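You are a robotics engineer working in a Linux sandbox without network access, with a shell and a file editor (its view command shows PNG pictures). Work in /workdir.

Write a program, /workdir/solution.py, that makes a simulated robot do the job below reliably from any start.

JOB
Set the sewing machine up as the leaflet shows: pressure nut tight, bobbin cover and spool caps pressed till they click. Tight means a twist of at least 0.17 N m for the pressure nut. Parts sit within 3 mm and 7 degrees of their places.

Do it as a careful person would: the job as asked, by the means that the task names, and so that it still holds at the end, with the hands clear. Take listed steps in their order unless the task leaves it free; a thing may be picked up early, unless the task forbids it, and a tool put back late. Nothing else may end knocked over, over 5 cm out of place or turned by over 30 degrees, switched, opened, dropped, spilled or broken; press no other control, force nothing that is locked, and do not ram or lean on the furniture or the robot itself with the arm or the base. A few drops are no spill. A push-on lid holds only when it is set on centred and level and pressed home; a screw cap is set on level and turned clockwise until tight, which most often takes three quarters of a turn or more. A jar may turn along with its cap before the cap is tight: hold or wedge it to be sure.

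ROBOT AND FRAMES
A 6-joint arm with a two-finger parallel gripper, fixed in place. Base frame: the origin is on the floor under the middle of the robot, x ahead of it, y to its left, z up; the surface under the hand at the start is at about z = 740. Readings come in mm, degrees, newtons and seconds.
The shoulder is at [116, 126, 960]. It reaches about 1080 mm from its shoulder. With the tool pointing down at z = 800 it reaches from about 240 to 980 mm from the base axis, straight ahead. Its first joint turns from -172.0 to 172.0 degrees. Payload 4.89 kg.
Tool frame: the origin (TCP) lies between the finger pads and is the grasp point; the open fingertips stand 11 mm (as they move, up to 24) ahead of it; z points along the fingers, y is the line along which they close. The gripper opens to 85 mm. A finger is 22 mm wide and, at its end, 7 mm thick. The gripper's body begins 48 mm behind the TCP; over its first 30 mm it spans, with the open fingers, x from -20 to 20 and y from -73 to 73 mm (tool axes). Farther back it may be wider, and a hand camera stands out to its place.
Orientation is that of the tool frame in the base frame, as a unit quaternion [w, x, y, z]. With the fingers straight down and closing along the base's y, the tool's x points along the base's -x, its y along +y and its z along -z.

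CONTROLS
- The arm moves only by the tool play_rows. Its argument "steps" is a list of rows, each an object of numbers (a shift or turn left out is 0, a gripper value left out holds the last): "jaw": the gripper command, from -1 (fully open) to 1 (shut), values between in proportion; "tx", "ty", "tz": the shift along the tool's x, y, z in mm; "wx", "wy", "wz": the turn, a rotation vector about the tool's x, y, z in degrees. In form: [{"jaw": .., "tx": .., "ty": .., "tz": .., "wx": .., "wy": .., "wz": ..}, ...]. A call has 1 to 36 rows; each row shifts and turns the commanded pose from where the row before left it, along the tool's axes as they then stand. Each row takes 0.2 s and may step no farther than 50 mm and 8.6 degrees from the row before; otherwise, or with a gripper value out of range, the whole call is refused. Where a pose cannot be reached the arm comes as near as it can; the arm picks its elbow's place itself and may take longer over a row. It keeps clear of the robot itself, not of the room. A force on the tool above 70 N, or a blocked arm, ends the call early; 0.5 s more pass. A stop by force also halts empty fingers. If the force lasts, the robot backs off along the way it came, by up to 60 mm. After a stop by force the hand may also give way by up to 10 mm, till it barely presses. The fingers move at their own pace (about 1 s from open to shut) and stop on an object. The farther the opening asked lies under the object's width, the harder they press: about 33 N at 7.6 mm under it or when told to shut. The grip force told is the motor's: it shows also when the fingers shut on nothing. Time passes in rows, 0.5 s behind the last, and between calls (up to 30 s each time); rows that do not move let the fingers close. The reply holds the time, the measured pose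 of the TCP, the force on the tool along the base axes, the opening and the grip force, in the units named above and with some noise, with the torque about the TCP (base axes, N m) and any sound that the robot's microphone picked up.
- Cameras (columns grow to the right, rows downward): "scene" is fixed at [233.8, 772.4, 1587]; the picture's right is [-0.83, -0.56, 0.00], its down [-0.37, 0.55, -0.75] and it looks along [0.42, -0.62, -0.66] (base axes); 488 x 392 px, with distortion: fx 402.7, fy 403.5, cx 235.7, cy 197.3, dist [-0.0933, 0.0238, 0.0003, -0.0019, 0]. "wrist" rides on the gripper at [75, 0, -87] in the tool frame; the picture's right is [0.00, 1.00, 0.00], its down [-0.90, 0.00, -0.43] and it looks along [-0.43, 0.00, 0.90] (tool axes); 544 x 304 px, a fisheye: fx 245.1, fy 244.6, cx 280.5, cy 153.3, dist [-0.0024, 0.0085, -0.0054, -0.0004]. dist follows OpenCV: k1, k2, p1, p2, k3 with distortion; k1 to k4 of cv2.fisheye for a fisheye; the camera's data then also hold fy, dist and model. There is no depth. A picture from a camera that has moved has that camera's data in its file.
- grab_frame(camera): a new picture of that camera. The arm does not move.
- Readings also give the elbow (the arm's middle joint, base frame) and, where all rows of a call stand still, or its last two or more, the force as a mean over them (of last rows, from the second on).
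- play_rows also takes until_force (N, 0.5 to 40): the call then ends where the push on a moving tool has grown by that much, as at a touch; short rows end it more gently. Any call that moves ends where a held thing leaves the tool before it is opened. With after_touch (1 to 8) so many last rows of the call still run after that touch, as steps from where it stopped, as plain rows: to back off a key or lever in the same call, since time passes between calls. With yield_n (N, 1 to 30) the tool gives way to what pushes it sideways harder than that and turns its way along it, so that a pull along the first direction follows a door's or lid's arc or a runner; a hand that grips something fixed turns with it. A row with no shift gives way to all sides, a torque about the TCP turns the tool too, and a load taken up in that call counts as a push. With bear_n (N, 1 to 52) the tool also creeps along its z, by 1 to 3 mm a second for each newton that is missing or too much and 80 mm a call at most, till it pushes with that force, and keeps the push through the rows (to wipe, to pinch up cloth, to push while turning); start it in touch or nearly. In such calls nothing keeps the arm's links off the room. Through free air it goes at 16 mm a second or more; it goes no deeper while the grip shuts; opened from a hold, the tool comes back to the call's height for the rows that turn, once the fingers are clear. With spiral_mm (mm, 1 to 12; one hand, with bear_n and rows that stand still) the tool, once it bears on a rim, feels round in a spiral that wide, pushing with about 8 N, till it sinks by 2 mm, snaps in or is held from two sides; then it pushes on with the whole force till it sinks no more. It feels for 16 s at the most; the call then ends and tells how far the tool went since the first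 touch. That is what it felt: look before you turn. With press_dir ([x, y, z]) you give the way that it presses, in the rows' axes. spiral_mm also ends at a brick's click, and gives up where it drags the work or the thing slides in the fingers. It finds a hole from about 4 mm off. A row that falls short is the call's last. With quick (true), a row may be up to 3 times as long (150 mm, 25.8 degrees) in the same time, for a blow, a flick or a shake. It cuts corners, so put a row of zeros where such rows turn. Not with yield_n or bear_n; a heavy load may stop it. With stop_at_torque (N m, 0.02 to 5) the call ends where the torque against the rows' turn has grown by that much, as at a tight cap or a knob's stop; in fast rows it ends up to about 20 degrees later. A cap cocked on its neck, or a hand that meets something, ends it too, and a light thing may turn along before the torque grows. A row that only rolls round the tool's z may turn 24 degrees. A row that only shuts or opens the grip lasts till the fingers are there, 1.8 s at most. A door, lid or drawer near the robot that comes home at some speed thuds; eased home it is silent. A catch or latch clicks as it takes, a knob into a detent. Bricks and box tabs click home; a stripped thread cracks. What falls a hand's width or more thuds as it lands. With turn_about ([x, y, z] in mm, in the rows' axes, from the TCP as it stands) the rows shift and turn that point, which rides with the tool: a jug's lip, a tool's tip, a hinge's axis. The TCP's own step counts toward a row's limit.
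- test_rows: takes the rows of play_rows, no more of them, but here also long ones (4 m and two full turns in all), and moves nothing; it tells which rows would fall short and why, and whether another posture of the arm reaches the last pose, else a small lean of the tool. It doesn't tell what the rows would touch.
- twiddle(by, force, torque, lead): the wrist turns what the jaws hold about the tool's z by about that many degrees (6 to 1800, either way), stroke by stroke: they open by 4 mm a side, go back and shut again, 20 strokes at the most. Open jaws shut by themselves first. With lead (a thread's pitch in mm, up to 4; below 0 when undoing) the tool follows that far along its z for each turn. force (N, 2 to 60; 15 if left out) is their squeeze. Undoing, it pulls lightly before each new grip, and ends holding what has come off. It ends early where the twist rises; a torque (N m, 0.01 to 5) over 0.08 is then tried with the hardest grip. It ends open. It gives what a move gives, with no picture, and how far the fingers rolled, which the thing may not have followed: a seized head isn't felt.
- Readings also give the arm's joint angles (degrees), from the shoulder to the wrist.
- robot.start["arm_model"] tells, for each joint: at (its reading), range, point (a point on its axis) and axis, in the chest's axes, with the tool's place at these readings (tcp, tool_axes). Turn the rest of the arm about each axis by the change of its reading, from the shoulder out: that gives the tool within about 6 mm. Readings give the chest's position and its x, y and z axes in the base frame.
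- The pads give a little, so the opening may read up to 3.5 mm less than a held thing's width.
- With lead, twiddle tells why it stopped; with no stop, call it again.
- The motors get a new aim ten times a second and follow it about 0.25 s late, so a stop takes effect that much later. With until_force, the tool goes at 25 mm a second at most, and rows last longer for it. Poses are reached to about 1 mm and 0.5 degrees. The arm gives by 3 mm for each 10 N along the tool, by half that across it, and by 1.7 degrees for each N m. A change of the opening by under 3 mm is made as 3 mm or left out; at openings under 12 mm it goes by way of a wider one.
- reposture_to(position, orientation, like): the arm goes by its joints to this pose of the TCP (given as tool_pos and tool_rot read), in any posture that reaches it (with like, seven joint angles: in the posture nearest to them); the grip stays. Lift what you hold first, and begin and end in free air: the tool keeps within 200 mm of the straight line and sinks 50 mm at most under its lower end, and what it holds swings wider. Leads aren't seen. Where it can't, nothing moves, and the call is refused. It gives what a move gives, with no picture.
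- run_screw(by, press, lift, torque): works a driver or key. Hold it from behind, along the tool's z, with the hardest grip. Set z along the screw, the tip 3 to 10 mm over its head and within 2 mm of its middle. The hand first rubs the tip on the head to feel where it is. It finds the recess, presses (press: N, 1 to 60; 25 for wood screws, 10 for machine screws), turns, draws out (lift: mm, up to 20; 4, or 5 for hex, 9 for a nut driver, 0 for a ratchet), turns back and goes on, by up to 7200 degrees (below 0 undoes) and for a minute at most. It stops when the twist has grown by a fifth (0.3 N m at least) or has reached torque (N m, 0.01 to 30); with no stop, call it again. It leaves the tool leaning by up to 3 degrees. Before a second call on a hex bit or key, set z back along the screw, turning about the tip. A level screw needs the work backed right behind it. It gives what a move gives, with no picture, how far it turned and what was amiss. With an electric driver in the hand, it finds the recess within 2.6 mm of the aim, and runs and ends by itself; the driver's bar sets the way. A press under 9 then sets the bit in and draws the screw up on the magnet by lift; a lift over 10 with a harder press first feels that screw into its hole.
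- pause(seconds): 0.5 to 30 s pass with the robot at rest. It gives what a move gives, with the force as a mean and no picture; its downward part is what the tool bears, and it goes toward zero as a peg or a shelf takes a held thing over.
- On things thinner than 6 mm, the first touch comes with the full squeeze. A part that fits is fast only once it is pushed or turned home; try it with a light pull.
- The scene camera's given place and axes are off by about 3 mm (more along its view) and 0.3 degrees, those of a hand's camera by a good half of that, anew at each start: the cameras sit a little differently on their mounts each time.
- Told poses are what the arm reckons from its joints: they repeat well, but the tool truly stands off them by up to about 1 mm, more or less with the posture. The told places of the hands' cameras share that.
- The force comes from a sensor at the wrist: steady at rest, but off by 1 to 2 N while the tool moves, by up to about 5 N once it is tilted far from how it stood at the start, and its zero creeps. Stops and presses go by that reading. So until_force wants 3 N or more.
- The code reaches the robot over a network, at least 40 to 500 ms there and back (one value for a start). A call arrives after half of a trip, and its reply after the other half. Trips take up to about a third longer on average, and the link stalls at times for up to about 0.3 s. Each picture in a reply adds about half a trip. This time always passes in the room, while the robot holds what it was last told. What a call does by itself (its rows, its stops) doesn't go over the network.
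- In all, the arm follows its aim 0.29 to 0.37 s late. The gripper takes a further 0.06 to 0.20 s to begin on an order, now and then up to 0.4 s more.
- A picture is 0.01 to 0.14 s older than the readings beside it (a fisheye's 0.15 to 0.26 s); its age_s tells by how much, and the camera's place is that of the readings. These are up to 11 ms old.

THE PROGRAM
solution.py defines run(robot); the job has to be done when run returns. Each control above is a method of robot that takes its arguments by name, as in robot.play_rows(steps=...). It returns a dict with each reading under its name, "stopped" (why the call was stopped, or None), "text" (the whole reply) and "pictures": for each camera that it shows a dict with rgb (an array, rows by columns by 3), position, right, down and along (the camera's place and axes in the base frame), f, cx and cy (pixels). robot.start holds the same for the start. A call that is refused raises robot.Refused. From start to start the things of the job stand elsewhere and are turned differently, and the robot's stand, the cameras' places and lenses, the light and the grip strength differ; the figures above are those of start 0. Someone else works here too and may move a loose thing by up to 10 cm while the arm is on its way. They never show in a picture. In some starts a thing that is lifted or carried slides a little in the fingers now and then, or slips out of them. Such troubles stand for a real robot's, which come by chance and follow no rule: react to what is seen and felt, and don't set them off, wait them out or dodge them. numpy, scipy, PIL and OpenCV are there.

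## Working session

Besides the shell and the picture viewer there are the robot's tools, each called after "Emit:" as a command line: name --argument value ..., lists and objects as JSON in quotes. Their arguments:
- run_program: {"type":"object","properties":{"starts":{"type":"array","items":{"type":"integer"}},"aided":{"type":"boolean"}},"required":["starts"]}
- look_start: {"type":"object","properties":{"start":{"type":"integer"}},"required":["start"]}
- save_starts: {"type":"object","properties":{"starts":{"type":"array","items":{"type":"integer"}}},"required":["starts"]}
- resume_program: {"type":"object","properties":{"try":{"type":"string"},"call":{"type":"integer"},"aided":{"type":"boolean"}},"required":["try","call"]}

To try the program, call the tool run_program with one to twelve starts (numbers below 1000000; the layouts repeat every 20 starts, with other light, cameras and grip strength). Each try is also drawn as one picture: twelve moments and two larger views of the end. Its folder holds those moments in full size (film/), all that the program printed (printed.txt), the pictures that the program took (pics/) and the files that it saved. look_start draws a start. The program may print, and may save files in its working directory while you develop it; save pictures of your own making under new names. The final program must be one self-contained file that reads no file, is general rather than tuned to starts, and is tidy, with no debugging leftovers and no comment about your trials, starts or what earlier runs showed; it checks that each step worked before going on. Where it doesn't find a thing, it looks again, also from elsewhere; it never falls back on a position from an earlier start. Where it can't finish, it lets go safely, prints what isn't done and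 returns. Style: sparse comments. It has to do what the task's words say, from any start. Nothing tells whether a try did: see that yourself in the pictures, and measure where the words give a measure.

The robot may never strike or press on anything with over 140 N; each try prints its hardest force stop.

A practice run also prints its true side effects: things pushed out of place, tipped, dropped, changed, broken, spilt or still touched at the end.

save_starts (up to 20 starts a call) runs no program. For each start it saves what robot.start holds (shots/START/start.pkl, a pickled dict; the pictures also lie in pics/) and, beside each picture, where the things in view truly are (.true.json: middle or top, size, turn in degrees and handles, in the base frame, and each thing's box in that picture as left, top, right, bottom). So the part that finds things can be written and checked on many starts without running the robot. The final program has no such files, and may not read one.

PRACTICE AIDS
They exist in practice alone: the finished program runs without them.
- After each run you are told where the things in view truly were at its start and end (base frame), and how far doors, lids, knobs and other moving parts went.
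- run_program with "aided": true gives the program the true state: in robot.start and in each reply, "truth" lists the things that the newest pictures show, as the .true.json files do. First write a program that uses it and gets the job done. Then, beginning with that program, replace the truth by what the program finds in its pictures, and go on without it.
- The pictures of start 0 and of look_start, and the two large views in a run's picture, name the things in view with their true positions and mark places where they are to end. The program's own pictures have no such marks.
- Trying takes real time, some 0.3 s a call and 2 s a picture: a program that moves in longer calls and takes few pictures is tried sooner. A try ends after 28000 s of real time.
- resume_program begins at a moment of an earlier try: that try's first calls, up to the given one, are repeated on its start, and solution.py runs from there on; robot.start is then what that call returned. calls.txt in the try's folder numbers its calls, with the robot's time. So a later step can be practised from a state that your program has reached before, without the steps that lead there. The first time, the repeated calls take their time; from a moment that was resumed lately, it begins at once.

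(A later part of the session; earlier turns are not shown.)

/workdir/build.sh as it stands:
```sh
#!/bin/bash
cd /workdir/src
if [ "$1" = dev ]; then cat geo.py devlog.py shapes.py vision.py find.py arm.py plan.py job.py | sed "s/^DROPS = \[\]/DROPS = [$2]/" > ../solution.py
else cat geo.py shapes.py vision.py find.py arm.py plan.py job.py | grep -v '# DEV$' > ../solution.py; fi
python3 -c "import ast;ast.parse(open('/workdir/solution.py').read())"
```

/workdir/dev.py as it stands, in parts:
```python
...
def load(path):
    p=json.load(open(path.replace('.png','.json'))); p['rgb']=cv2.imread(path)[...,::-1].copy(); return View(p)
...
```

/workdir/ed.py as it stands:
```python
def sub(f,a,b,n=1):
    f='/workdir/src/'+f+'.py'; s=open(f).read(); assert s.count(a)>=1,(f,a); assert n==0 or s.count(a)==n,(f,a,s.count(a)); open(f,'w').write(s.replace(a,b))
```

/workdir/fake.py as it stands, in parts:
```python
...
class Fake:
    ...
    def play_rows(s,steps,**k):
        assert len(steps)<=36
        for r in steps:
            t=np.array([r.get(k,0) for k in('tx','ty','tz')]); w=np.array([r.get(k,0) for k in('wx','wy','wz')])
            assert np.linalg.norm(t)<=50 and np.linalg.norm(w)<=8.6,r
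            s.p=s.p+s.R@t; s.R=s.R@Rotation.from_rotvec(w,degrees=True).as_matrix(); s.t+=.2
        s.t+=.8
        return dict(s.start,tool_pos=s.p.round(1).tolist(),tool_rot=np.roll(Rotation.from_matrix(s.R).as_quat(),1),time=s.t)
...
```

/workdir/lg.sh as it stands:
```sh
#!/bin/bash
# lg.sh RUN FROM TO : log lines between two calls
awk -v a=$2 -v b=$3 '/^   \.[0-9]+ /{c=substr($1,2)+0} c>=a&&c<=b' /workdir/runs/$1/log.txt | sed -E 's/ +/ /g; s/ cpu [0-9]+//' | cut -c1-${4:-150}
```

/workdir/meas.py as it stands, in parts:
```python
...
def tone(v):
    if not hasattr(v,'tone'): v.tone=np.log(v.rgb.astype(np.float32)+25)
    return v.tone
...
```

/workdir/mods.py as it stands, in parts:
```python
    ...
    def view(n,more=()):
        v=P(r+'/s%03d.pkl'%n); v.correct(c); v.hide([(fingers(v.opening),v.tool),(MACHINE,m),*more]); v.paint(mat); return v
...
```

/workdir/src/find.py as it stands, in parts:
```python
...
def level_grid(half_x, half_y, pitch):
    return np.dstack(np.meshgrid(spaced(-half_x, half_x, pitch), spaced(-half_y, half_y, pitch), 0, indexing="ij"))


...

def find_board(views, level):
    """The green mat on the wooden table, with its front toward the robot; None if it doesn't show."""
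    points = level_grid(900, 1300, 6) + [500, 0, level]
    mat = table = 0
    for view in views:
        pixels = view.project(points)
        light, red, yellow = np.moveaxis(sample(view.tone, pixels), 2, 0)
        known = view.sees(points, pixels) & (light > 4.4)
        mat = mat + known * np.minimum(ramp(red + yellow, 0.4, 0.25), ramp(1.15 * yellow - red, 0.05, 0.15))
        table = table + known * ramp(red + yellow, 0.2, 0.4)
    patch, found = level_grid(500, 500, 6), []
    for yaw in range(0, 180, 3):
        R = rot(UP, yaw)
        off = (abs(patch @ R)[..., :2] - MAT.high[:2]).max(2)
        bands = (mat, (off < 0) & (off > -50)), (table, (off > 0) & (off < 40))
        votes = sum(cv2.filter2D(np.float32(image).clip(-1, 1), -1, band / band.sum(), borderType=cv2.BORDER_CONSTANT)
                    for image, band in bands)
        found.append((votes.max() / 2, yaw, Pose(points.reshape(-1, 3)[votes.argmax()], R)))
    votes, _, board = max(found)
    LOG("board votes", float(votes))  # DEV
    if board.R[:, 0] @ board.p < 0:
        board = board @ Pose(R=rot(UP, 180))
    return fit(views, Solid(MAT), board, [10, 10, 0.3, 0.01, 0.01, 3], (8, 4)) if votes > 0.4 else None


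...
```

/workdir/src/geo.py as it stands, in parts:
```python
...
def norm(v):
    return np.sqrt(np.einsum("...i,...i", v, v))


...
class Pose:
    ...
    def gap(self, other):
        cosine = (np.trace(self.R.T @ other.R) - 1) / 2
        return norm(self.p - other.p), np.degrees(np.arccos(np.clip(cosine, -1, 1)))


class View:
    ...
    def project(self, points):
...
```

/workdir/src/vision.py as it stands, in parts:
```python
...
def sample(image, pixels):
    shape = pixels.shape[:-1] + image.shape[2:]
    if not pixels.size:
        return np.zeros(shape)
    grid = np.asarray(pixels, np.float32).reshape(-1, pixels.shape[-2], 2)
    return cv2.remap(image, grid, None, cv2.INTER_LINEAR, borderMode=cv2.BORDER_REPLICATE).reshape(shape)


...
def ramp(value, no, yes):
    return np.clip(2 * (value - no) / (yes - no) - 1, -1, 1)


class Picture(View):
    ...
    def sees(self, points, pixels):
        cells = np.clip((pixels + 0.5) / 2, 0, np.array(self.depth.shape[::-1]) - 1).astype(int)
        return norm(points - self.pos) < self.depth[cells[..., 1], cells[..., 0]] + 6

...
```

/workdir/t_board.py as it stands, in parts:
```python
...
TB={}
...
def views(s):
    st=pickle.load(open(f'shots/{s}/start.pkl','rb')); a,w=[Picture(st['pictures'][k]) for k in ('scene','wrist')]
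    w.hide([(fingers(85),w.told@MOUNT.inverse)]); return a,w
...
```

```bash
cd /workdir && export OMP_NUM_THREADS=1 OPENBLAS_NUM_THREADS=1 && python3 - <<'E'
from ed import sub
sub('find','''        light, red, yellow = np.moveaxis(sample(view.tone, pixels), 2, 0)
        known = view.sees(points, pixels) & (light > 4.4)
        mat = mat + known * np.minimum(ramp(red + yellow, 0.4, 0.25), ramp(1.15 * yellow - red, 0.05, 0.15))
        table = table + known * ramp(red + yellow, 0.2, 0.4)
''','''        tone = sample(view.tone, pixels)
        known = view.sees(points, pixels) & (tone[..., 0] > 4.4)
        red, yellow = np.moveaxis(tone[..., 1:] - mat_hue(tone[known, 1:]), 2, 0)
        mat = mat + known * ramp(np.hypot(red, yellow), 0.13, 0.05)
        table = table + known * ramp(red + yellow, 0.12, 0.3)
''')
sub('find','''def find_board(views, level):''','''def mat_hue(hues):
    """The mat's hue under any colour cast: a common one, with the table's as a common one a set step warmer."""
    bins = np.arange(-0.5, 0.8, 0.02)
    counts = ndimage.gaussian_filter(np.histogram2d(*hues.T, [bins, bins])[0], 1)
    peaks = np.maximum(counts - ndimage.gaussian_filter(counts, 2), 0)
    pairs = np.sqrt(peaks[:-10, :-9]) * counts[10:, 9:]
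    return bins[list(np.unravel_index(pairs.argmax(), pairs.shape))] + 0.01


def find_board(views, level):''')
E
cat > t_hue.py <<'E'
from t_board import *
A=np.load('board.npy')
def g(a):
    vs=views(int(a[0])); points=level_grid(900,1300,6)+[500,0,750]; o=[a[0]]
    for v,k in zip(vs,(5,11)):
        px=v.project(points); t=sample(v.tone,px); known=v.sees(points,px)&(t[...,0]>4.4)
        o+=list(mat_hue(t[known,1:])-a[k:k+2])
    return o
with multiprocessing.Pool(2) as pool: H=np.array(pool.map(g,A))
print(H[np.argsort(-abs(H[:,1:]).max(1))[:14]])
print(A[np.argsort(-A[:,11])[:3]])
print(np.nanpercentile(np.c_[A[:,7:10]-A[:,4:7],A[:,13:16]-A[:,10:13]],[0,5,50,95,100],axis=0))
E
python3 t_hue.py
```

```text
[[528.    -0.15  -0.21   0.     0.01]
 [502.    -0.01  -0.01  -0.01   0.02]
 [552.    -0.     0.02  -0.     0.01]
 [579.    -0.01   0.     0.01   0.02]
 [529.    -0.01   0.     0.     0.02]
 [ 13.    -0.     0.02   0.     0.01]
 [580.     0.     0.02   0.01   0.02]
 [536.     0.01   0.    -0.     0.02]
 [ 18.    -0.     0.01   0.     0.02]
 [587.     0.01   0.02   0.01   0.01]
 [583.    -0.01  -0.     0.01   0.02]
 [533.     0.02  -0.     0.     0.  ]
 [585.    -0.01   0.    -0.     0.01]
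 [578.    -0.     0.01   0.01   0.01]]
[[508.     0.58   6.29   0.04   5.19  -0.01   0.12   5.22   0.19   0.3    5.21   0.19   0.22   5.26   0.38   0.4 ]
 [  1.     0.86   2.62   0.04   5.14  -0.06   0.12   5.21   0.15   0.29   5.19   0.02   0.16   5.25   0.23   0.33]
 [599.     0.73   4.7    0.61   5.22   0.03   0.16   5.27   0.22   0.34   5.11   0.02   0.16   5.19   0.21   0.32]]
[[-0.01  0.19  0.16  0.01  0.13  0.15]
 [ 0.01  0.2   0.17  0.02  0.19  0.15]
 [ 0.03  0.21  0.18  0.05  0.2   0.17]
 [ 0.07  0.21  0.19  0.08  0.21  0.19]
 [ 0.1   0.22  0.2   0.12  0.21  0.19]]
```

```bash
cd /workdir && python3 - <<'E'
import cv2,numpy as np
def pad(i): return cv2.copyMakeBorder(i,0,396-i.shape[0],0,548-i.shape[1],0)
cv2.imwrite('v/a.png',np.vstack([np.hstack([pad(cv2.imread(f'shots/{s}/pics/000_{k}.png')) for k in ('scene','wrist')]) for s in (508,528)]))
E
```

```text
(no output)
```

View /workdir/v/a.png

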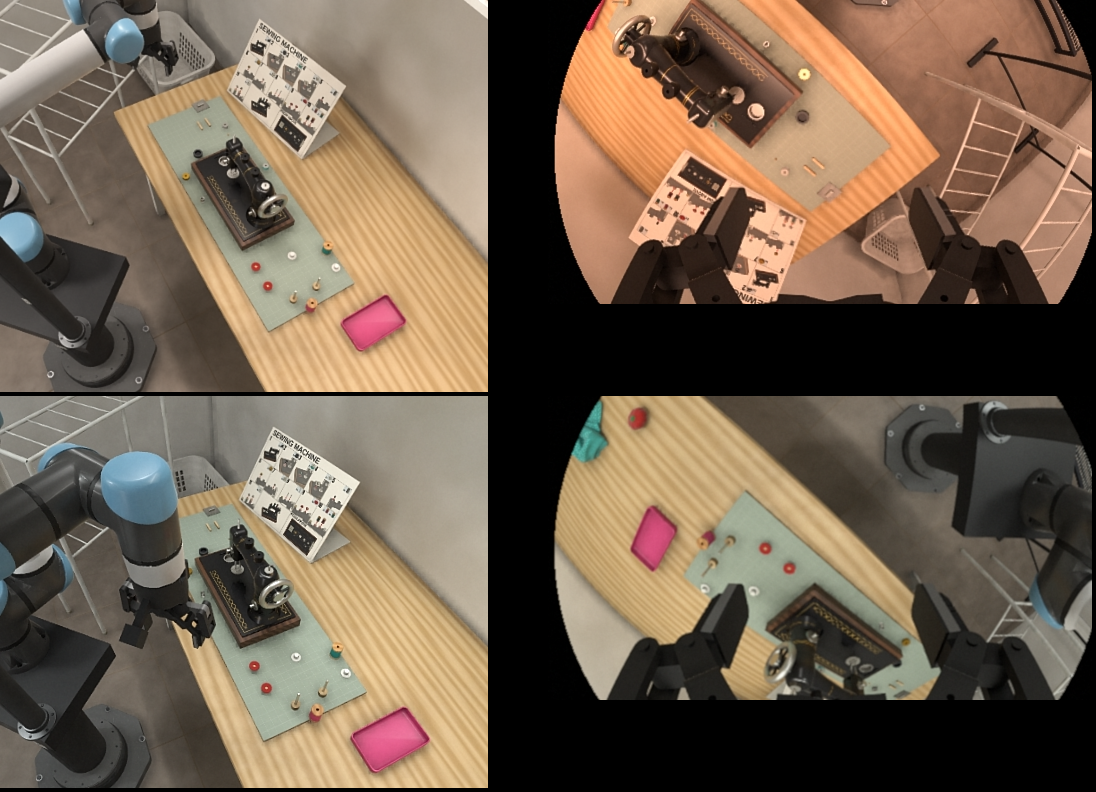

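```bash
cd /workdir && export OMP_NUM_THREADS=1 OPENBLAS_NUM_THREADS=1 && grep -c mat_hue src/find.py && cat > t_hue2.py <<'E'
from t_board import *
A=np.load('board.npy'); bins=np.arange(-0.5,0.8,0.02)
def g(a):
    vs=views(int(a[0])); points=level_grid(900,1300,6)+[500,0,750]; o=[]
    for v,k in zip(vs,(5,11)):
        px=v.project(points); t=sample(v.tone,px); known=v.sees(points,px)&(t[...,0]>4.4)
        near=known&(norm(points[...,:2])<1100)&(norm(points[...,:2])>350)
        for hues in t[known,1:],t[near,1:],v.tone[v.tone[...,0]>4.4,1:]:
            o.append(np.histogram2d(*hues.T,[bins,bins])[0])
    return o
with multiprocessing.Pool(2) as pool: H=np.array(pool.map(g,A))
G=lambda c,s:ndimage.gaussian_filter(c,s)
for src in range(3):
  for name,f in dict(sq=lambda p,c:np.sqrt(p[:-10,:-9])*c[10:,9:],pc=lambda p,c:p[:-10,:-9]*c[10:,9:],cc=lambda p,c:c[:-10,:-9]*c[10:,9:],pp=lambda p,c:p[:-10,:-9]*p[10:,9:],mn=lambda p,c:np.minimum(c[:-10,:-9],c[10:,9:])).items():
    R=[]
    for a,h in zip(A,H):
        for j,k in ((0,5),(1,11)):
            c=G(h[3*j+src],1); p=np.maximum(c-G(c,2),0); s=f(p,c)
            d=np.hypot(*np.meshgrid(bins[:s.shape[0]]+.01-a[k],bins[:s.shape[1]]+.01-a[k+1],indexing='ij'))
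            if np.isnan(d).any(): continue
            R.append((round(s[d<.04].max()/(s[d>.06].max()+1e-9),1),int(a[0]),j))
    print(src,name,[(float(x),y,z) for x,y,z in sorted(R)[:5]])
E
python3 t_hue2.py
```

```text
2
0 sq [(0.9, 528, 0), (1.6, 537, 0), (1.7, 557, 0), (2.0, 555, 0), (2.0, 574, 0)]
0 pc [(1.6, 9, 0), (1.7, 537, 0), (1.9, 528, 0), (2.2, 557, 0), (2.7, 529, 0)]
0 cc [(2.0, 528, 0), (2.7, 537, 0), (4.1, 557, 0), (4.2, 555, 0), (4.3, 529, 0)]
0 pp [(3.2, 528, 0), (4.0, 555, 0), (4.8, 535, 0), (4.9, 583, 0), (7.0, 534, 0)]
0 mn [(1.8, 527, 0), (1.8, 528, 0), (1.9, 2, 0), (1.9, 13, 0), (1.9, 580, 0)]
1 sq [(2.0, 528, 0), (2.9, 534, 0), (3.0, 92, 1), (3.9, 13, 0), (4.2, 509, 0)]
1 pc [(2.8, 528, 0), (6.4, 534, 0), (6.6, 13, 0), (6.7, 537, 0), (8.2, 557, 0)]
1 cc [(2.7, 528, 0), (6.5, 13, 0), (6.5, 534, 0), (7.1, 537, 0), (8.2, 514, 0)]
1 pp [(3.3, 528, 0), (6.6, 534, 0), (9.5, 509, 0), (10.9, 595, 0), (11.4, 514, 0)]
1 mn [(2.0, 528, 0), (2.5, 2, 0), (2.5, 514, 0), (2.8, 13, 0), (2.8, 525, 1)]
2 sq [(0.6, 593, 0), (1.7, 554, 0), (1.8, 587, 0), (2.2, 13, 0), (2.2, 512, 0)]
2 pc [(0.4, 593, 0), (2.9, 537, 0), (3.6, 586, 0), (3.9, 512, 0), (5.2, 509, 0)]
2 cc [(2.5, 593, 0), (3.4, 537, 0), (4.9, 505, 0), (5.1, 509, 0), (5.2, 533, 0)]
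2 pp [(1.1, 593, 0), (7.6, 587, 0), (8.1, 554, 0), (9.9, 595, 0), (11.8, 514, 0)]
2 mn [(2.3, 5, 0), (2.3, 514, 0), (2.5, 591, 0), (2.7, 505, 0), (2.7, 518, 0)]
```

```bash
cd /workdir && export OMP_NUM_THREADS=1 OPENBLAS_NUM_THREADS=1 && python3 - <<'E'
from ed import sub
sub('find','pairs = np.sqrt(peaks[:-10, :-9]) * counts[10:, 9:]','pairs = peaks[:-10, :-9] * peaks[10:, 9:]')
sub('find','''"""The mat's hue under any colour cast: a common one, with the table's as a common one a set step warmer."""''','''"""The mat's hue under any colour cast: a common hue with another, the table's, a set step warmer."""''')
E
cp board.npy board_old.npy; python3 t_board.py | cut -c1-40
cat > t_b1.py <<'E'
from t_board import *
def g(s):
    o=[s]
    for v in views(s):
        V=[]; mods.LOG=lambda *a:V.append(a[1]); b=find_board([v],750); o+=[V[0],*(b.gap(TB[s%20]) if b else (-1,-1))]
    return o
with multiprocessing.Pool(2) as pool: A=np.array(pool.map(g,S))
for k in 1,4: print('none',(A[:,k+1]<0).sum(),'min votes',A[:,k].min().round(2)); print(A[np.argsort(-A[:,k+1])[:4]])
E
python3 t_b1.py
```

```text
120 cols: start votes off askew | scene 
[[513.     0.53   6.42   0.18   5.08  -0
 [528.     0.58   2.59   0.24   5.16  -0
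 [590.     0.61   2.03   0.13   5.35  -0
 [502.     0.64   0.44   0.11   4.95   0
 [519.     0.66   1.75   0.4    5.04  -0
 [543.     0.66   6.09   0.23   5.06  -0
 [577.     0.66   5.5    0.7    5.13  -0
 [560.     0.66   2.13   0.08   5.08  -0
 [516.     0.66   5.16   0.84   5.19   0
 [533.     0.67   3.36   0.07   5.07  -0
[[  5.     0.73  16.18   0.1 ]
 [572.     0.71  13.72   0.2 ]
 [575.     0.8   12.67   0.06]
 [521.     0.83  12.32   0.04]
 [ 14.     0.81  10.59   0.1 ]]
[[  0.     0.53   0.24   0.     4.92  -0
 [  5.95   0.66   1.01   0.01   4.98  -0
 [539.5    0.77   3.85   0.12   5.12  -0
 [593.05   0.84   9.13   0.52   5.3    0
 [599.     0.87  16.18   0.84   5.35   0
none 0 min votes 0.54
[[  5.     0.69  16.15   0.1    0.49   1.07   0.11]
 [513.     0.6   15.84   0.32   0.51   2.34   0.13]
 [572.     0.75  13.98   0.     0.47   4.99   0.01]
 [575.     0.85  13.85   0.01   0.6    4.92   0.07]]
none 19 min votes 0.31
[[564.     0.68   6.04   0.27   0.65   9.93   0.05]
 [583.     0.77   4.67   0.26   0.53   7.72   0.09]
 [576.     0.66   3.48   0.04   0.55   6.95   0.2 ]
 [524.     0.73   6.52   0.08   0.49   6.54   0.1 ]]
```

```bash
cd /workdir && export OMP_NUM_THREADS=1 OPENBLAS_NUM_THREADS=1
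cat > t_cam.py <<'E'
from mods import *
A=np.load('board.npy'); R=[]
def q(f):
    g=cv2.imread(f).astype(np.float32).mean(2)[:, 60:-60]
    l=np.log(g+20); s1,s2=[np.hypot(cv2.Sobel(cv2.GaussianBlur(l,(0,0),s),-1,1,0),cv2.Sobel(cv2.GaussianBlur(l,(0,0),s),-1,0,1)) for s in (.5,2.5)]
    top=s2>np.percentile(s2,98); sharp=np.median(ndimage.maximum_filter(s1,5)[top]/s2[top])
    flat=(s2<np.percentile(s2,25))&(g>40)&(g<240); noise=np.median(abs(g-cv2.GaussianBlur(g,(0,0),1.2))[flat])
    return sharp,noise,(g>250).mean()
B=np.array([[a[0],*a[10:13],*q(f'shots/{int(a[0])}/pics/000_wrist.png')] for a in A])
T=np.array([[int(r.split('start')[1]),*q(r+'/pics/000_wrist.png')] for r in glob.glob('runs/01[3-9]*')+glob.glob('runs/02*') if os.path.exists(r+'/pics/000_wrist.png')])
print('run so far: sharp noise sat',T[:,1:].min(0),T[:,1:].max(0),len(T))
for k,n in enumerate('light red yellow sharp noise sat'.split(),1):
    o=B[np.argsort(B[:,k])]; o=o[~np.isnan(o[:,k])]; print(n,[(int(x[0]),round(float(x[k]),2)) for x in (*o[:4],o[len(o)//2],*o[-4:])])
E
python3 t_cam.py
```

```text
run so far: sharp noise sat [2.37 0.59 0.  ] [3.63 1.83 0.05] 63
light [(588, 4.93), (537, 4.94), (8, 4.94), (16, 4.95), (559, 5.17), (514, 5.37), (554, 5.38), (595, 5.4), (92, 5.46)]
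red [(541, -0.11), (7, -0.1), (595, -0.1), (557, -0.09), (92, -0.05), (8, 0.02), (599, 0.02), (1, 0.02), (508, 0.19)]
yellow [(527, 0.04), (555, 0.04), (532, 0.05), (582, 0.05), (518, 0.1), (1, 0.16), (599, 0.16), (6, 0.17), (508, 0.22)]
sharp [(503, 2.39), (555, 2.46), (11, 2.48), (538, 2.49), (567, 3.05), (564, 3.64), (6, 3.64), (596, 3.67), (527, 3.67)]
noise [(538, 0.54), (4, 0.58), (572, 0.58), (555, 0.63), (502, 0.98), (518, 1.7), (2, 1.71), (540, 1.72), (592, 1.88)]
sat [(0, 0.0), (1, 0.0), (4, 0.0), (8, 0.0), (579, 0.0), (92, 0.02), (554, 0.02), (516, 0.02), (550, 0.03)]
```

```bash
cd /workdir && rm -rf bak/src_022 && cp -r src bak/src_022 && bash build.sh dev && grep -n "^DROPS" solution.py && grep -c mat_hue solution.py
```

```text
160:DROPS = []
2
```

Emit:
run_program --starts '[92,508,527,503,588,592,595,555]'

```text
start 92: the program ran to its end; ended at 1004 s after 401 calls; force stops 0; side effects: none; picture: runs/027_start92/film.png
truly, at the start (base frame, mm): bobbin case middle [800.0, -132.0, 757.0], turned -19.0 degrees; full bobbin middle [971.0, -160.0, 756.0], turned 80.0 degrees; empty bobbin middle [675.0, -97.0, 756.0], turned -81.0 degrees; presser spring middle [844.0, -68.0, 760.0], turned -67.0 degrees; spool felt middle [398.0, -448.0, 761.0], turned -135.0 degrees; teal spool middle [420.0, -496.0, 771.0], turned 97.0 degrees; spool felt middle [349.0, -497.0, 761.0], turned -135.0 degrees; pink spool middle [319.0, -386.0, 754.0], turned 44.0 degrees; bobbin cover middle [912.0, -38.0, 756.0], turned 45.0 degrees; pressure nut middle [629.0, -158.0, 757.0], turned -106.0 degrees; spool cap middle [558.0, -630.0, 754.0], turned -15.0 degrees; spool cap middle [306.0, -614.0, 757.0], turned 137.0 degrees
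truly, at the end (base frame, mm): empty bobbin middle [552.0, -425.0, 973.0], turned -81.0 degrees; teal spool middle [634.0, -345.0, 996.0], turned 141.0 degrees; pink spool middle [592.0, -387.0, 996.0], turned 149.0 degrees; bobbin cover middle [727.0, -250.0, 793.0], turned -135.0 degrees; pressure nut middle [679.0, -298.0, 989.0], turned 102.0 degrees; spool cap middle [592.0, -386.0, 1026.0], turned -19.0 degrees; spool cap middle [634.0, -345.0, 1026.0], turned 168.0 degrees; sewing machine middle [631.0, -335.0, 872.0], turned -135.0 degrees; sewing machine board middle [632.0, -334.0, 753.0], turned -135.0 degrees
The sewing machine is set up.

start 508: the program ran to its end; ended at 1205 s after 452 calls; force stops 0; side effects: none; picture: runs/027_start508/film.png
truly, at the start (base frame, mm): bobbin case middle [609.0, -288.0, 757.0], turned 26.0 degrees; full bobbin middle [624.0, -526.0, 756.0], turned 98.0 degrees; empty bobbin middle [758.0, -341.0, 756.0], turned -79.0 degrees; spool pin middle [246.0, -776.0, 786.0], turned -135.0 degrees; spool felt middle [257.0, -589.0, 761.0], turned -135.0 degrees; teal spool middle [371.0, -783.0, 771.0], turned 141.0 degrees; spool pin middle [190.0, -720.0, 786.0], turned -135.0 degrees; spool felt middle [207.0, -638.0, 761.0], turned -135.0 degrees; pink spool middle [180.0, -773.0, 771.0], turned 74.0 degrees; bobbin cover middle [827.0, -223.0, 756.0], turned 48.0 degrees; pressure nut middle [506.0, -280.0, 757.0], turned -81.0 degrees; spool cap middle [326.0, -685.0, 757.0], turned 58.0 degrees; spool cap middle [325.0, -822.0, 757.0], turned -20.0 degrees
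truly, at the end (base frame, mm): empty bobbin middle [411.0, -567.0, 973.0], turned -107.0 degrees; presser spring middle [538.0, -440.0, 972.0], turned 113.0 degrees; teal spool middle [491.0, -487.0, 996.0], turned -162.0 degrees; pink spool middle [450.0, -528.0, 996.0], turned 59.0 degrees; bobbin cover middle [586.0, -392.0, 793.0], turned -135.0 degrees; pressure nut middle [538.0, -440.0, 989.0], turned 99.0 degrees; spool cap middle [491.0, -487.0, 1026.0], turned 68.0 degrees; spool cap middle [450.0, -528.0, 1026.0], turned 14.0 degrees; sewing machine middle [489.0, -477.0, 872.0], turned -135.0 degrees; sewing machine board middle [490.0, -476.0, 753.0], turned -135.0 degrees
spool felt: stopped in row 14: the held thing left the tool; the commanded pose is now the measured one
The sewing machine is set up.

start 527: the program ran to its end; ended at 1013 s after 419 calls; force stops 0; side effects: none; picture: runs/027_start527/film.png
truly, at the start (base frame, mm): bobbin case middle [601.0, 475.0, 757.0], turned 75.0 degrees; full bobbin middle [552.0, 479.0, 756.0], turned 60.0 degrees; empty bobbin middle [504.0, 155.0, 756.0], turned -44.0 degrees; presser spring middle [722.0, 321.0, 760.0], turned -105.0 degrees; spool pin middle [673.0, -275.0, 786.0], turned -90.0 degrees; spool felt middle [548.0, -135.0, 761.0], turned -90.0 degrees; teal spool middle [689.0, -156.0, 771.0], turned -94.0 degrees; spool pin middle [593.0, -275.0, 786.0], turned -90.0 degrees; spool felt middle [548.0, -205.0, 761.0], turned -90.0 degrees; pink spool middle [639.0, -259.0, 771.0], turned 9.0 degrees; bobbin cover middle [683.0, 508.0, 756.0], turned -40.0 degrees; pressure nut middle [660.0, 374.0, 757.0], turned -129.0 degrees; spool cap middle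 [640.0, -315.0, 757.0], turned 180.0 degrees; spool cap middle [474.0, -155.0, 753.0], turned -27.0 degrees; sewing machine middle [633.0, 108.0, 872.0], turned -90.0 degrees
truly, at the end (base frame, mm): empty bobbin middle [642.0, -11.0, 973.0], turned -45.0 degrees; presser spring middle [641.0, 169.0, 972.0], turned -121.0 degrees; teal spool middle [642.0, 103.0, 996.0], turned -31.0 degrees; pink spool middle [642.0, 44.0, 996.0], turned 66.0 degrees; bobbin cover middle [641.0, 237.0, 793.0], turned -90.0 degrees; pressure nut middle [641.0, 169.0, 989.0], turned 35.0 degrees; spool cap middle [642.0, 103.0, 1026.0], turned -139.0 degrees; spool cap middle [641.0, 45.0, 1026.0], turned -20.0 degrees; sewing machine middle [633.0, 108.0, 872.0], turned -90.0 degrees; sewing machine board middle [633.0, 110.0, 753.0], turned -90.0 degrees
The sewing machine is set up.

start 503: the program ran to its end; ended at 1045 s after 425 calls; force stops 0; side effects: none; picture: runs/027_start503/film.png
truly, at the start (base frame, mm): bobbin case middle [547.0, -266.0, 753.0], turned 37.0 degrees; full bobbin middle [829.0, -302.0, 756.0], turned -159.0 degrees; empty bobbin middle [645.0, -353.0, 756.0], turned 54.0 degrees; spool pin middle [246.0, -847.0, 786.0], turned -135.0 degrees; spool felt middle [257.0, -660.0, 761.0], turned -135.0 degrees; teal spool middle [377.0, -870.0, 771.0], turned -116.0 degrees; spool pin middle [190.0, -791.0, 786.0], turned -135.0 degrees; spool felt middle [207.0, -709.0, 761.0], turned -135.0 degrees; pink spool middle [464.0, -758.0, 771.0], turned -175.0 degrees; bobbin cover middle [786.0, -262.0, 756.0], turned 180.0 degrees; pressure nut middle [659.0, -252.0, 757.0], turned -63.0 degrees; spool cap middle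 [303.0, -819.0, 757.0], turned -27.0 degrees; spool cap middle [294.0, -938.0, 757.0], turned -163.0 degrees; sewing machine middle [489.0, -548.0, 872.0], turned -135.0 degrees
truly, at the end (base frame, mm): empty bobbin middle [410.0, -638.0, 973.0], turned 24.0 degrees; presser spring middle [537.0, -510.0, 972.0], turned -43.0 degrees; teal spool middle [490.0, -557.0, 996.0], turned -132.0 degrees; pink spool middle [449.0, -599.0, 996.0], turned 123.0 degrees; bobbin cover middle [586.0, -463.0, 793.0], turned 45.0 degrees; pressure nut middle [538.0, -511.0, 989.0], turned 94.0 degrees; spool cap middle [491.0, -557.0, 1026.0], turned -2.0 degrees; spool cap middle [450.0, -598.0, 1026.0], turned -133.0 degrees; sewing machine middle [489.0, -548.0, 872.0], turned -135.0 degrees; sewing machine board middle [490.0, -547.0, 753.0], turned -135.0 degrees
The sewing machine is set up.

start 588: the program ran to its end; ended at 957 s after 377 calls; force stops 0; side effects: none; picture: runs/027_start588/film.png
truly, at the start (base frame, mm): bobbin case middle [609.0, -288.0, 757.0], turned 26.0 degrees; full bobbin middle [624.0, -526.0, 756.0], turned 98.0 degrees; empty bobbin middle [758.0, -341.0, 756.0], turned -79.0 degrees; presser spring middle [434.0, -362.0, 760.0], turned 107.0 degrees; spool pin middle [246.0, -776.0, 786.0], turned -135.0 degrees; spool felt middle [257.0, -589.0, 761.0], turned -135.0 degrees; teal spool middle [371.0, -783.0, 771.0], turned 141.0 degrees; spool pin middle [190.0, -720.0, 786.0], turned -135.0 degrees; spool felt middle [207.0, -638.0, 761.0], turned -135.0 degrees; pink spool middle [180.0, -773.0, 771.0], turned 74.0 degrees; bobbin cover middle [827.0, -223.0, 756.0], turned 48.0 degrees;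 pressure nut middle [506.0, -280.0, 757.0], turned -81.0 degrees; spool cap middle [326.0, -685.0, 757.0], turned 58.0 degrees; spool cap middle [325.0, -822.0, 757.0], turned -20.0 degrees
truly, at the end (base frame, mm): empty bobbin middle [411.0, -568.0, 973.0], turned -107.0 degrees; presser spring middle [538.0, -440.0, 972.0], turned 112.0 degrees; teal spool middle [491.0, -487.0, 996.0], turned -160.0 degrees; pink spool middle [450.0, -528.0, 996.0], turned 59.0 degrees; bobbin cover middle [586.0, -392.0, 793.0], turned -135.0 degrees; pressure nut middle [538.0, -440.0, 989.0], turned 107.0 degrees; spool cap middle [491.0, -487.0, 1026.0], turned 68.0 degrees; spool cap middle [450.0, -528.0, 1026.0], turned 12.0 degrees; sewing machine middle [489.0, -477.0, 872.0], turned -135.0 degrees; sewing machine board middle [490.0, -476.0, 753.0], turned -135.0 degrees
The sewing machine is set up.

start 592: the program ran to its end; ended at 921 s after 399 calls; force stops 0; side effects: none; picture: runs/027_start592/film.png
truly, at the start (base frame, mm): bobbin case middle [800.0, -132.0, 757.0], turned -19.0 degrees; full bobbin middle [971.0, -160.0, 756.0], turned 80.0 degrees; empty bobbin middle [675.0, -97.0, 756.0], turned -81.0 degrees; presser spring middle [844.0, -68.0, 760.0], turned -67.0 degrees; spool felt middle [398.0, -448.0, 761.0], turned -135.0 degrees; teal spool middle [420.0, -496.0, 771.0], turned 97.0 degrees; spool felt middle [349.0, -497.0, 761.0], turned -135.0 degrees; pink spool middle [319.0, -386.0, 754.0], turned 44.0 degrees; bobbin cover middle [912.0, -38.0, 756.0], turned 45.0 degrees; pressure nut middle [629.0, -158.0, 757.0], turned -106.0 degrees; spool cap middle [558.0, -630.0, 754.0], turned -15.0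 degrees; spool cap middle [306.0, -614.0, 757.0], turned 137.0 degrees
truly, at the end (base frame, mm): empty bobbin middle [552.0, -426.0, 973.0], turned -95.0 degrees; teal spool middle [632.0, -345.0, 996.0], turned 140.0 degrees; pink spool middle [591.0, -386.0, 996.0], turned 165.0 degrees; bobbin cover middle [727.0, -250.0, 793.0], turned -135.0 degrees; pressure nut middle [679.0, -298.0, 989.0], turned 98.0 degrees; spool cap middle [591.0, -386.0, 1026.0], turned -20.0 degrees; spool cap middle [632.0, -345.0, 1026.0], turned 168.0 degrees; sewing machine middle [631.0, -335.0, 872.0], turned -135.0 degrees; sewing machine board middle [632.0, -334.0, 753.0], turned -135.0 degrees
The sewing machine is set up.

start 595: the program ran to its end; ended at 905 s after 399 calls; force stops 0; side effects: none; picture: runs/027_start595/film.png
truly, at the start (base frame, mm): bobbin case middle [855.0, 246.0, 757.0], turned -154.0 degrees; full bobbin middle [637.0, 147.0, 756.0], turned -143.0 degrees; empty bobbin middle [587.0, 201.0, 756.0], turned 125.0 degrees; presser spring middle [606.0, -25.0, 760.0], turned -109.0 degrees; spool pin middle [773.0, -475.0, 786.0], turned -90.0 degrees; spool felt middle [648.0, -335.0, 761.0], turned -90.0 degrees; teal spool middle [546.0, -269.0, 754.0], turned 88.0 degrees; spool pin middle [693.0, -475.0, 786.0], turned -90.0 degrees; spool felt middle [648.0, -405.0, 761.0], turned -90.0 degrees; pink spool middle [728.0, -399.0, 771.0], turned -145.0 degrees; bobbin cover middle [778.0, 133.0, 756.0], turned 165.0 degrees; pressure nut middle [655.0, 320.0, 757.0], turned -25.0 degrees; spool cap middle [729.0, -483.0, 757.0], turned -165.0 degrees
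truly, at the end (base frame, mm): empty bobbin middle [741.0, -211.0, 973.0], turned 92.0 degrees; presser spring middle [742.0, -31.0, 972.0], turned -111.0 degrees; teal spool middle [741.0, -97.0, 996.0], turned -45.0 degrees; pink spool middle [742.0, -155.0, 996.0], turned -159.0 degrees; bobbin cover middle [741.0, 37.0, 793.0], turned 90.0 degrees; pressure nut middle [741.0, -31.0, 989.0], turned 145.0 degrees; spool cap middle [741.0, -155.0, 1026.0], turned -23.0 degrees; spool cap middle [741.0, -97.0, 1026.0], turned -150.0 degrees; sewing machine middle [733.0, -92.0, 872.0], turned -90.0 degrees; sewing machine board middle [733.0, -90.0, 753.0], turned -90.0 degrees
The sewing machine is set up.

start 555: the program ran to its end; ended at 961 s after 414 calls; force stops 0; side effects: none; picture: runs/027_start555/film.png
truly, at the start (base frame, mm): bobbin case middle [855.0, 246.0, 757.0], turned -154.0 degrees; full bobbin middle [637.0, 147.0, 756.0], turned -143.0 degrees; empty bobbin middle [587.0, 201.0, 756.0], turned 125.0 degrees; presser spring middle [606.0, -25.0, 760.0], turned -109.0 degrees; spool pin middle [773.0, -475.0, 786.0], turned -90.0 degrees; spool felt middle [648.0, -335.0, 761.0], turned -90.0 degrees; teal spool middle [546.0, -269.0, 754.0], turned 88.0 degrees; spool pin middle [693.0, -475.0, 786.0], turned -90.0 degrees; spool felt middle [648.0, -405.0, 761.0], turned -90.0 degrees; pink spool middle [728.0, -399.0, 771.0], turned -145.0 degrees; bobbin cover middle [778.0, 133.0, 756.0], turned 165.0 degrees; pressure nut middle [655.0, 320.0, 757.0], turned -25.0 degrees; spool cap middle [893.0, -315.0, 753.0], turned -26.0 degrees; spool cap middle [729.0, -483.0, 757.0], turned -165.0 degrees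; sewing machine middle [733.0, -92.0, 872.0], turned -90.0 degrees
truly, at the end (base frame, mm): empty bobbin middle [741.0, -211.0, 973.0], turned 93.0 degrees; presser spring middle [741.0, -31.0, 972.0], turned -113.0 degrees; teal spool middle [742.0, -98.0, 996.0], turned -45.0 degrees; pink spool middle [742.0, -155.0, 996.0], turned -159.0 degrees; bobbin cover middle [741.0, 37.0, 793.0], turned 90.0 degrees; pressure nut middle [741.0, -31.0, 989.0], turned 133.0 degrees; spool cap middle [742.0, -155.0, 1026.0], turned -25.0 degrees; spool cap middle [742.0, -97.0, 1026.0], turned -134.0 degrees; sewing machine middle [733.0, -92.0, 872.0], turned -90.0 degrees; sewing machine board middle [733.0, -90.0, 753.0], turned -90.0 degrees
The sewing machine is set up.
```

```bash
cd /workdir && python3 sm.py 027 | cut -c1-420; for r in runs/027*; do echo $r snaps $(grep -c "snap" $r/log.txt) tight $(grep -c "torque asked" $r/log.txt) $(grep -E "calibrated" $r/log.txt | awk '{print "agree",$NF}'); done; python3 - <<'E'
import re,glob,collections
D=collections.defaultdict(list)
for r in glob.glob('/workdir/runs/027*'):
    for l in open(r+'/log.txt'):
        m=re.match(r'  > (stock|seen|seated) ([a-z ]+) \[.*score (-?[\d.]+)',l)
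        if m: D[m[2],m[1]].append((float(m[3]),r.split('start')[1]))
for k in dict.fromkeys(k for k,_ in D): print(k,[(w,sorted(D[k,w])[:2]) for w in ('stock','seen','seated') if D[k,w]])
E
```

```text
== 027_start503
[301] tesp s0.67 <304:gone spool cap [ 356.5 -793.58 758.51 0.81]> s0.68 h0.63 z-0.2 low225.9 in0.69/-1.0
[347] spca s0.77 s0.72 h0.53 z-1.1 h0.45 z-1.7 h0.52 z-1.0 TILT(0.53) s0.81 s0.74 h0.47 z+1.4 SNAP low268.5 in0.74/+0.5
   pic 89 cpu 77
== 027_start508
[117] prsp <120:not there -1> <123:sweep [196. 432.] 0.18 0.12> <126:sweep [130. 360.] 0.23 0.22> <129:sweep [130. 540.] 0.26 0.25> <132:sweep [130. 180.] 0.12 0.05> <135:sweep [300. 360.] 0.27 0.08> <138:not there -1> <141:not there -1> <144:not there 0.07> <147:sweep [-130. 360.] 0.12 0.05> <150:sweep [300. 540.] 0.19 0.11> <153:sweep [-130. 180.] 0.5 0.5> s0.60 s0.58 h0.30 z+1.8 low212.08 in0.42/+0.5
[292] spfe s1.05 s1.03 {pped in row 14: the held thing left the tool} {heard: thud} <305:SETBACK stopped in row 14: the held thing left the tool; the commanded> <309:not there -1> s0.82 s0.79 h0.80 z+0.2 low224.38 in0.86/+1.5
   pic 97 cpu 100
== 027_start527
[226] sppi s0.49 s0.44 h0.37 z+1.4 T <244:hemmed False 220.47> {k and bears again, or is held from two sides} {the tool went since the first touch: [-0.5, 1.9, -0.3]} <246:spiral True 206.19> low202.89 T pre-0.21
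   pic 85 cpu 82
== 027_start555
[33] boca <36:not there -1> s0.81 s0.81 h0.40 z-0.5 low31.94 in0.66/+0.0
   pic 83 cpu 66
== 027_start588
[182] sppi s0.51 s0.47 h0.00 z+1.3 TILT(0.10) low204.33 T pre-0.35
   pic 79 cpu 63
== 027_start592
[305] pisp s0.75/90° s0.74/90° h0.49 z-0.7*(0.51) low226.62 in0.75/-0.5
   pic 83 cpu 68
== 027_start595
[282] tesp s0.71/90° s0.58/90° h0.40 z+1.2*(0.47) low226.25 in0.76/+1.5
   pic 82 cpu 66
== 027_start92
[308] pisp s0.73/90° s0.73/90° h0.44 z+0.8*(0.46) T <329:hemmed False 280.32> {k and bears again, or is held from two sides} {the tool went since the first touch: [0.5, -4.0, 0.0]} <331:spiral True 226.4> low226.4 in0.72/+0.5
   pic 82 cpu 64
runs/027_start503 snaps 3 tight 2 agree 0.69
runs/027_start508 snaps 3 tight 2 agree 0.78
runs/027_start527 snaps 3 tight 2 agree 0.78
runs/027_start555 snaps 3 tight 2 agree 0.72
runs/027_start588 snaps 3 tight 2 agree 0.78
runs/027_start592 snaps 3 tight 2 agree 0.76
runs/027_start595 snaps 3 tight 2 agree 0.74
runs/027_start92 snaps 3 tight 2 agree 0.74
spool felt [('stock', [(0.92, '503'), (0.92, '555')]), ('seen', [(0.79, '508'), (0.82, '508')]), ('seated', [(0.8, '503'), (0.83, '555')])]
pressure nut [('stock', [(0.67, '555'), (0.71, '595')]), ('seen', [(0.78, '555'), (0.79, '503')]), ('seated', [(0.7, '592'), (0.7, '92')])]
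bobbin case [('stock', [(0.55, '503'), (0.72, '555')]), ('seen', [(0.64, '503'), (0.66, '503')]), ('seated', [(0.56, '592'), (0.61, '527')])]
pink spool [('stock', [(0.59, '92'), (0.61, '503')]), ('seen', [(0.7, '503'), (0.72, '508')]), ('seated', [(0.67, '503'), (0.72, '92')])]
teal spool [('stock', [(0.47, '503'), (0.54, '555')]), ('seen', [(0.54, '555'), (0.58, '595')]), ('seated', [(0.69, '503'), (0.7, '92')])]
bobbin cover [('stock', [(0.75, '503'), (0.75, '508')]), ('seen', [(0.76, '92'), (0.77, '592')]), ('seated', [(0.77, '527'), (0.78, '503')])]
spool cap [('stock', [(0.5, '92'), (0.51, '592')]), ('seen', [(0.66, '555'), (0.67, '555')]), ('seated', [(0.66, '555'), (0.67, '595')])]
empty bobbin [('stock', [(0.64, '555'), (0.68, '527')]), ('seen', [(0.66, '508'), (0.7, '508')])]
full bobbin [('stock', [(0.5, '508'), (0.57, '503')]), ('seen', [(0.67, '508'), (0.71, '508')]), ('seated', [(0.66, '503'), (0.66, '92')])]
spool pin [('stock', [(0.38, '555'), (0.4, '503')]), ('seen', [(0.4, '503'), (0.4, '92')])]
presser spring [('stock', [(0.3, '503'), (0.3, '508')]), ('seen', [(0.44, '592'), (0.45, '527')]), ('seated', [(0.3, '592'), (0.32, '555')])]
```

```bash
cd /workdir; python3 sm.py 020 -v | grep -E "==|sppi" | cut -c1-330; grep -h "held 0 spool pin" runs/020_*/log.txt runs/01[5-7]*/log.txt | grep -v "tilt [0-9]$" | cut -c1-140 | head
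```

```text
== 020_start81
[440] sppi s0.47 s0.40 {heard: thud} <455:INJECTED [ 39. -385. 300.]> <455:SETBACK injected drop> <459:not there -1> s0.60/90° s0.60/90° h0.44[-0.3,-0.3,-0.5,0.0] z+0.2 m(0.1,0.1) T <476:hemmed False 222.01> {k and bears again, or is held from two sides} {the tool went since the first touch: [1.0, 1.1, -14.2]} <478:spiral True 2
[492] sppi s0.54 s0.47 h0.25[-0.2,0.3,1.0,0.0] z+1.1 m(-0.1,-0.1) low206.19 T pre-0.21
== 020_start82
[347] sppi s0.60 s0.51 {heard: thud} <361:INJECTED [ 40. -385. 300.]> <361:SETBACK injected drop> <365:not there -1> s0.51/76° s0.52/76° STAGE T s0.41/90° s0.58/92° s0.61/90° s0.60/90° <394:SETBACK it isn't in the fingers as it should be> s0.57/90° s0.62/91° <407:SETBACK it isn't in the fingers as it should be> s0.61/90° s0.62/9
[440] sppi s0.44 s0.51 h0.40[0.6,0.5,-0.4,0.0] z+1.4 m(0.2,-0.2) low203.03 T pre-0.5
== 020_start83
[340] sppi s0.48 s0.52 {heard: thud} <354:INJECTED [ -42. -386. 300.]> <354:SETBACK injected drop> s0.58 s0.54 h0.44 z+0.0 m(-0.0,0.1) low205.27 T pre-1.29
[385] sppi s0.52 s0.49 h0.46 z+0.1 m(0.1,-0.3) low203.69 T pre-0.88
== 020_start84
[489] sppi s0.49 s0.47 {heard: thud} <503:INJECTED [ 40. -384. 299.]> <503:SETBACK injected drop> s0.38/79° s0.42/82° STAGE T s0.24/90° s0.49/90° <526:NOPLAN> s0.50 s0.47 h0.41[-0.2,0.4,-0.1,0.0] z-0.1 m(0.0,-0.0) low206.35 T pre-0.82
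[555] sppi <557:sweep [ 50. -340.] 0.32 0.26> s0.25/90° s0.50/90° s0.61/82° <566:NOPLAN> <569:sweep [ 40. -384.] 0.42 0.39> <572:not there -1> s0.45/90° s0.62/90° {pped in row 17: the held thing left the tool} {heard: thud} <583:SETBACK stopped in row 17: the held thing left the tool; the commanded> <587:not there 0.06> s0.47/90
== 020_start85
[307] sppi s0.51 s0.43 {heard: thud} <322:INJECTED [ 39. -385. 300.]> <322:SETBACK injected drop> s0.46 s0.40 h0.40[-0.1,-2.0,0.8,0.0] z+1.5 m(-0.4,0.4) low201.63 T pre-0.27
[352] sppi s0.50 s0.46 h0.37[-0.4,-1.9,1.8,0.0] z-0.3 m(-0.2,0.1) low201.07 T pre-0.37
== 020_start86
[763] sppi s0.47 s0.45 {heard: thud} <777:INJECTED [ 39. -384. 300.]> <777:SETBACK injected drop> s0.51 s0.45 h0.42[0.6,-0.1,1.2,1.0] z+0.1 m(-0.0,0.4) low204.58 T pre-0.09
[807] sppi s0.46 s0.53 h0.43[1.2,-0.2,0.6,0.0] z-0.1 m(0.1,0.2) low204.66 T pre-0.09
== 020_start87
[378] sppi s0.64 s0.62 {heard: thud} <392:INJECTED [ 30. -282. 305.]> <392:SETBACK injected drop> <396:not there 0.2> s0.57/90° s0.58/90° h0.38[0.2,-0.6,0.3,0.0] z+1.1 m(-0.1,0.2) low200.52 T pre-0.25
[423] sppi s0.44 <428:not there 0.33> s0.25 <434:sweep [ -39. -385.] 0.27 -0.05> <437:sweep [ 30. -282.] 0.32 0.05> s0.37 s0.34 h0.30[-0.5,-1.1,0.1,0.0] z-0.6 m(-0.1,0.2) low203.35 T pre-0.45
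== 020_start88
[311] sppi s0.54 s0.44 {heard: thud} <325:INJECTED [ 41. -385. 300.]> <325:SETBACK injected drop> s0.34/90° s0.36 s0.39 h0.40[-0.3,0.1,0.0,0.0] z+0.1 m(0.1,0.1) low203.85 T pre-0.57
[361] sppi <363:sweep [ 40. -385.] 0.61 0.61> <366:not there -1> s0.41/80° s0.44/79° s0.42/75° STAGE T s0.41 s0.42 h0.42[-0.2,0.3,-0.6,180.0] z-0.7 m(0.2,-0.0) low203.32 T pre-0.47
  > held 0 spool pin [ 491.3 -557.3 1039.5] tilt 0.2 score 0.44
  > held 0 spool pin [ 449.9 -598.  1040.3] tilt 0.1 score 0.46
  > held 0 spool pin [ 450.  -528.4 1039.6] tilt 0.1 score 0.42 TRUE off [-0.2  0.3 -0.6] tilt 180
```

```bash
cd /workdir && ./lg.sh 020_start88 344 356 130; echo ...; ./lg.sh 020_start88 394 412 130; grep -n "STEP spool cap" -A60 runs/020_start88/log.txt | grep -E "lowered|pressed|snap|seated|GAVE" | cut -c1-140
```

```text
 .344 t829 [190.3, -720.0, 839.1] F [-0.6, 0.0, 0.0] w 6.0 34.8 
 .346 t835 [490.4, -486.1, 1068.2] F [-0.9, -0.1, -0.3] w 6.0 34.9 
 pic 75
 > held 0 spool pin [ 490.1 -486.3 1040. ] tilt 0.3 score 0.40 TRUE off [-0.3 0.1 0. ] tilt 0
 > held z spool pin [ 490.1 -486.3 1040.1] tilt 0.3 score 0.33 [0. 0.03 0.12] 0.12 TRUE off [-0.3 0.1 -0.1] tilt 0
 > machine [0.11 0.11] [0.15 0.04 0.14]
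 .348 t837 [491.3, -486.6, 1067.3] F [-1.4, 0.2, 0.0] w 6.0 35.0 
 .349 t844 [491.1, -486.6, 1031.3] F [-0.6, 0.3, 0.0] w 6.0 34.9 
 .350 t848 [491.6, -487.1, 1018.6] F [-1.7, 2.1, 19.1] w 6.0 35.0 
 .351 t849 [491.8, -487.0, 1018.6] F [-2.3, 0.1, 0.5] w 6.0 34.8 
 > lowered 203.85
 .352 t850 [492.4, -486.7, 1018.7] F [-0.7, -0.1, 0.7] w 10.8 0.1 
 .353 t852 [491.9, -486.9, 1069.5] F [-0.7, -0.3, -0.2] w 10.8 0.1 
 .355 t854 [491.1, -487.0, 1069.0] F [-0.4, 0.0, 0.3] w 0.0 29.8 
 .356 t855 [491.1, -487.1, 1069.0] F [-0.4, -0.1, 0.4] w 0.0 30.0 
...
 .394 t921 [231.5, -696.2, 838.7] F [-1.0, -0.4, -0.3] w 6.0 35.2 
 .396 t926 [450.0, -528.2, 1066.9] F [-1.1, -1.1, 0.4] w 6.0 35.5 
 pic 84
 > held 0 spool pin [ 450. -528.4 1039.6] tilt 0.1 score 0.42 TRUE off [-0.2 0.3 -0.6] tilt 180
 > held z spool pin [ 450. -528.4 1038.9] tilt 0.1 score 0.37 [ 0. 0.03 -0.74] 0.1 TRUE off [-0.2 0.3 0.1] tilt 180
 > machine [ 0.18 -0.04] [ 0.27 -0.09 0.07]
 .398 t928 [449.8, -527.4, 1066.5] F [-1.1, -0.7, 0.4] w 6.0 35.0 
 .399 t936 [449.9, -527.7, 1030.7] F [-0.6, -0.7, 0.7] w 6.0 34.9 
 .400 t939 [450.1, -527.6, 1017.1] F [-0.4, -0.8, 19.2] w 6.0 35.0 
 .401 t941 [450.0, -527.5, 1017.1] F [-0.4, -0.6, 1.3] w 6.0 35.8 
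 > lowered 203.32
 .402 t942 [450.0, -527.5, 1017.1] F [-0.2, -0.7, 0.8] w 10.8 0.0 
 .403 t944 [450.6, -527.0, 1068.6] F [-0.4, -0.7, 0.4] w 10.8 0.0 
 .405 t946 [450.5, -527.3, 1069.5] F [-0.6, -0.5, 0.5] w 0.0 29.6 
 .406 t947 [450.5, -527.3, 1069.5] F [-0.9, -0.6, 0.3] w 0.0 29.8 
 .407 t950 [450.5, -527.5, 1053.2] F [-0.7, 0.1, 1.1] w 0.0 27.1 stopped in row 14: touch 
 .408 t954 [450.2, -528.9, 1052.9] F [-0.5, -0.8, 39.8] w 0.0 27.0 
 .409 t955 [450.3, -528.7, 1053.2] F [-1.2, -0.3, 10.2] w 0.0 27.0 
 > pressed -0.47
 .410 t956 [450.1, -529.3, 1086.2] F [-0.7, -0.5, 0.0] w 0.0 29.6 
 .411 t957 [451.0, -528.2, 1090.9] F [-0.7, -0.3, 0.5] w 0.0 29.7 
 > STEP spool felt
770-   .659 t1436 [493.5, -488.6, 1045.8] F [-1.1, 0.8, 25.3] w 14.0 22.6  {'heard': 'snap'}
772-  > lowered 266.06
778-  > seated spool cap [ 491.1 -486.7 1026.4] tilt 0.0 score 0.71 0.0 TRUE off [-0.1  0.7 -0.4] tilt 0
803-  > lowered 266.91
809-  > seated spool cap [ 449.7 -528.1 1026.4] tilt 0.0 score 0.76 0.5 TRUE off [ 0.3  0.1 -0.4] tilt 0
815-  > pressed -0.57
823-  > pressed -0.47
```

```bash
cd /workdir && cat > solution.py <<'E'
def run(robot):
    def show(r): print(r["tool_pos"][2], r["contact_force"][2], r["moment"][2], r.get("heard") or "", r["stopped"] or "", end=" | ")
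    for k in range(7):
        show(robot.play_rows(steps=[{"tz": -1.5}, {}, {}, {}]))
    print()
    for k in range(11):
        show(robot.play_rows(steps=[{"tz": 2}, {}, {}, {}]))
    print()
    for k in range(10):
        show(robot.play_rows(steps=[{"tz": -2}, {}, {}, {}]))
E
```

```text
(no output)
```

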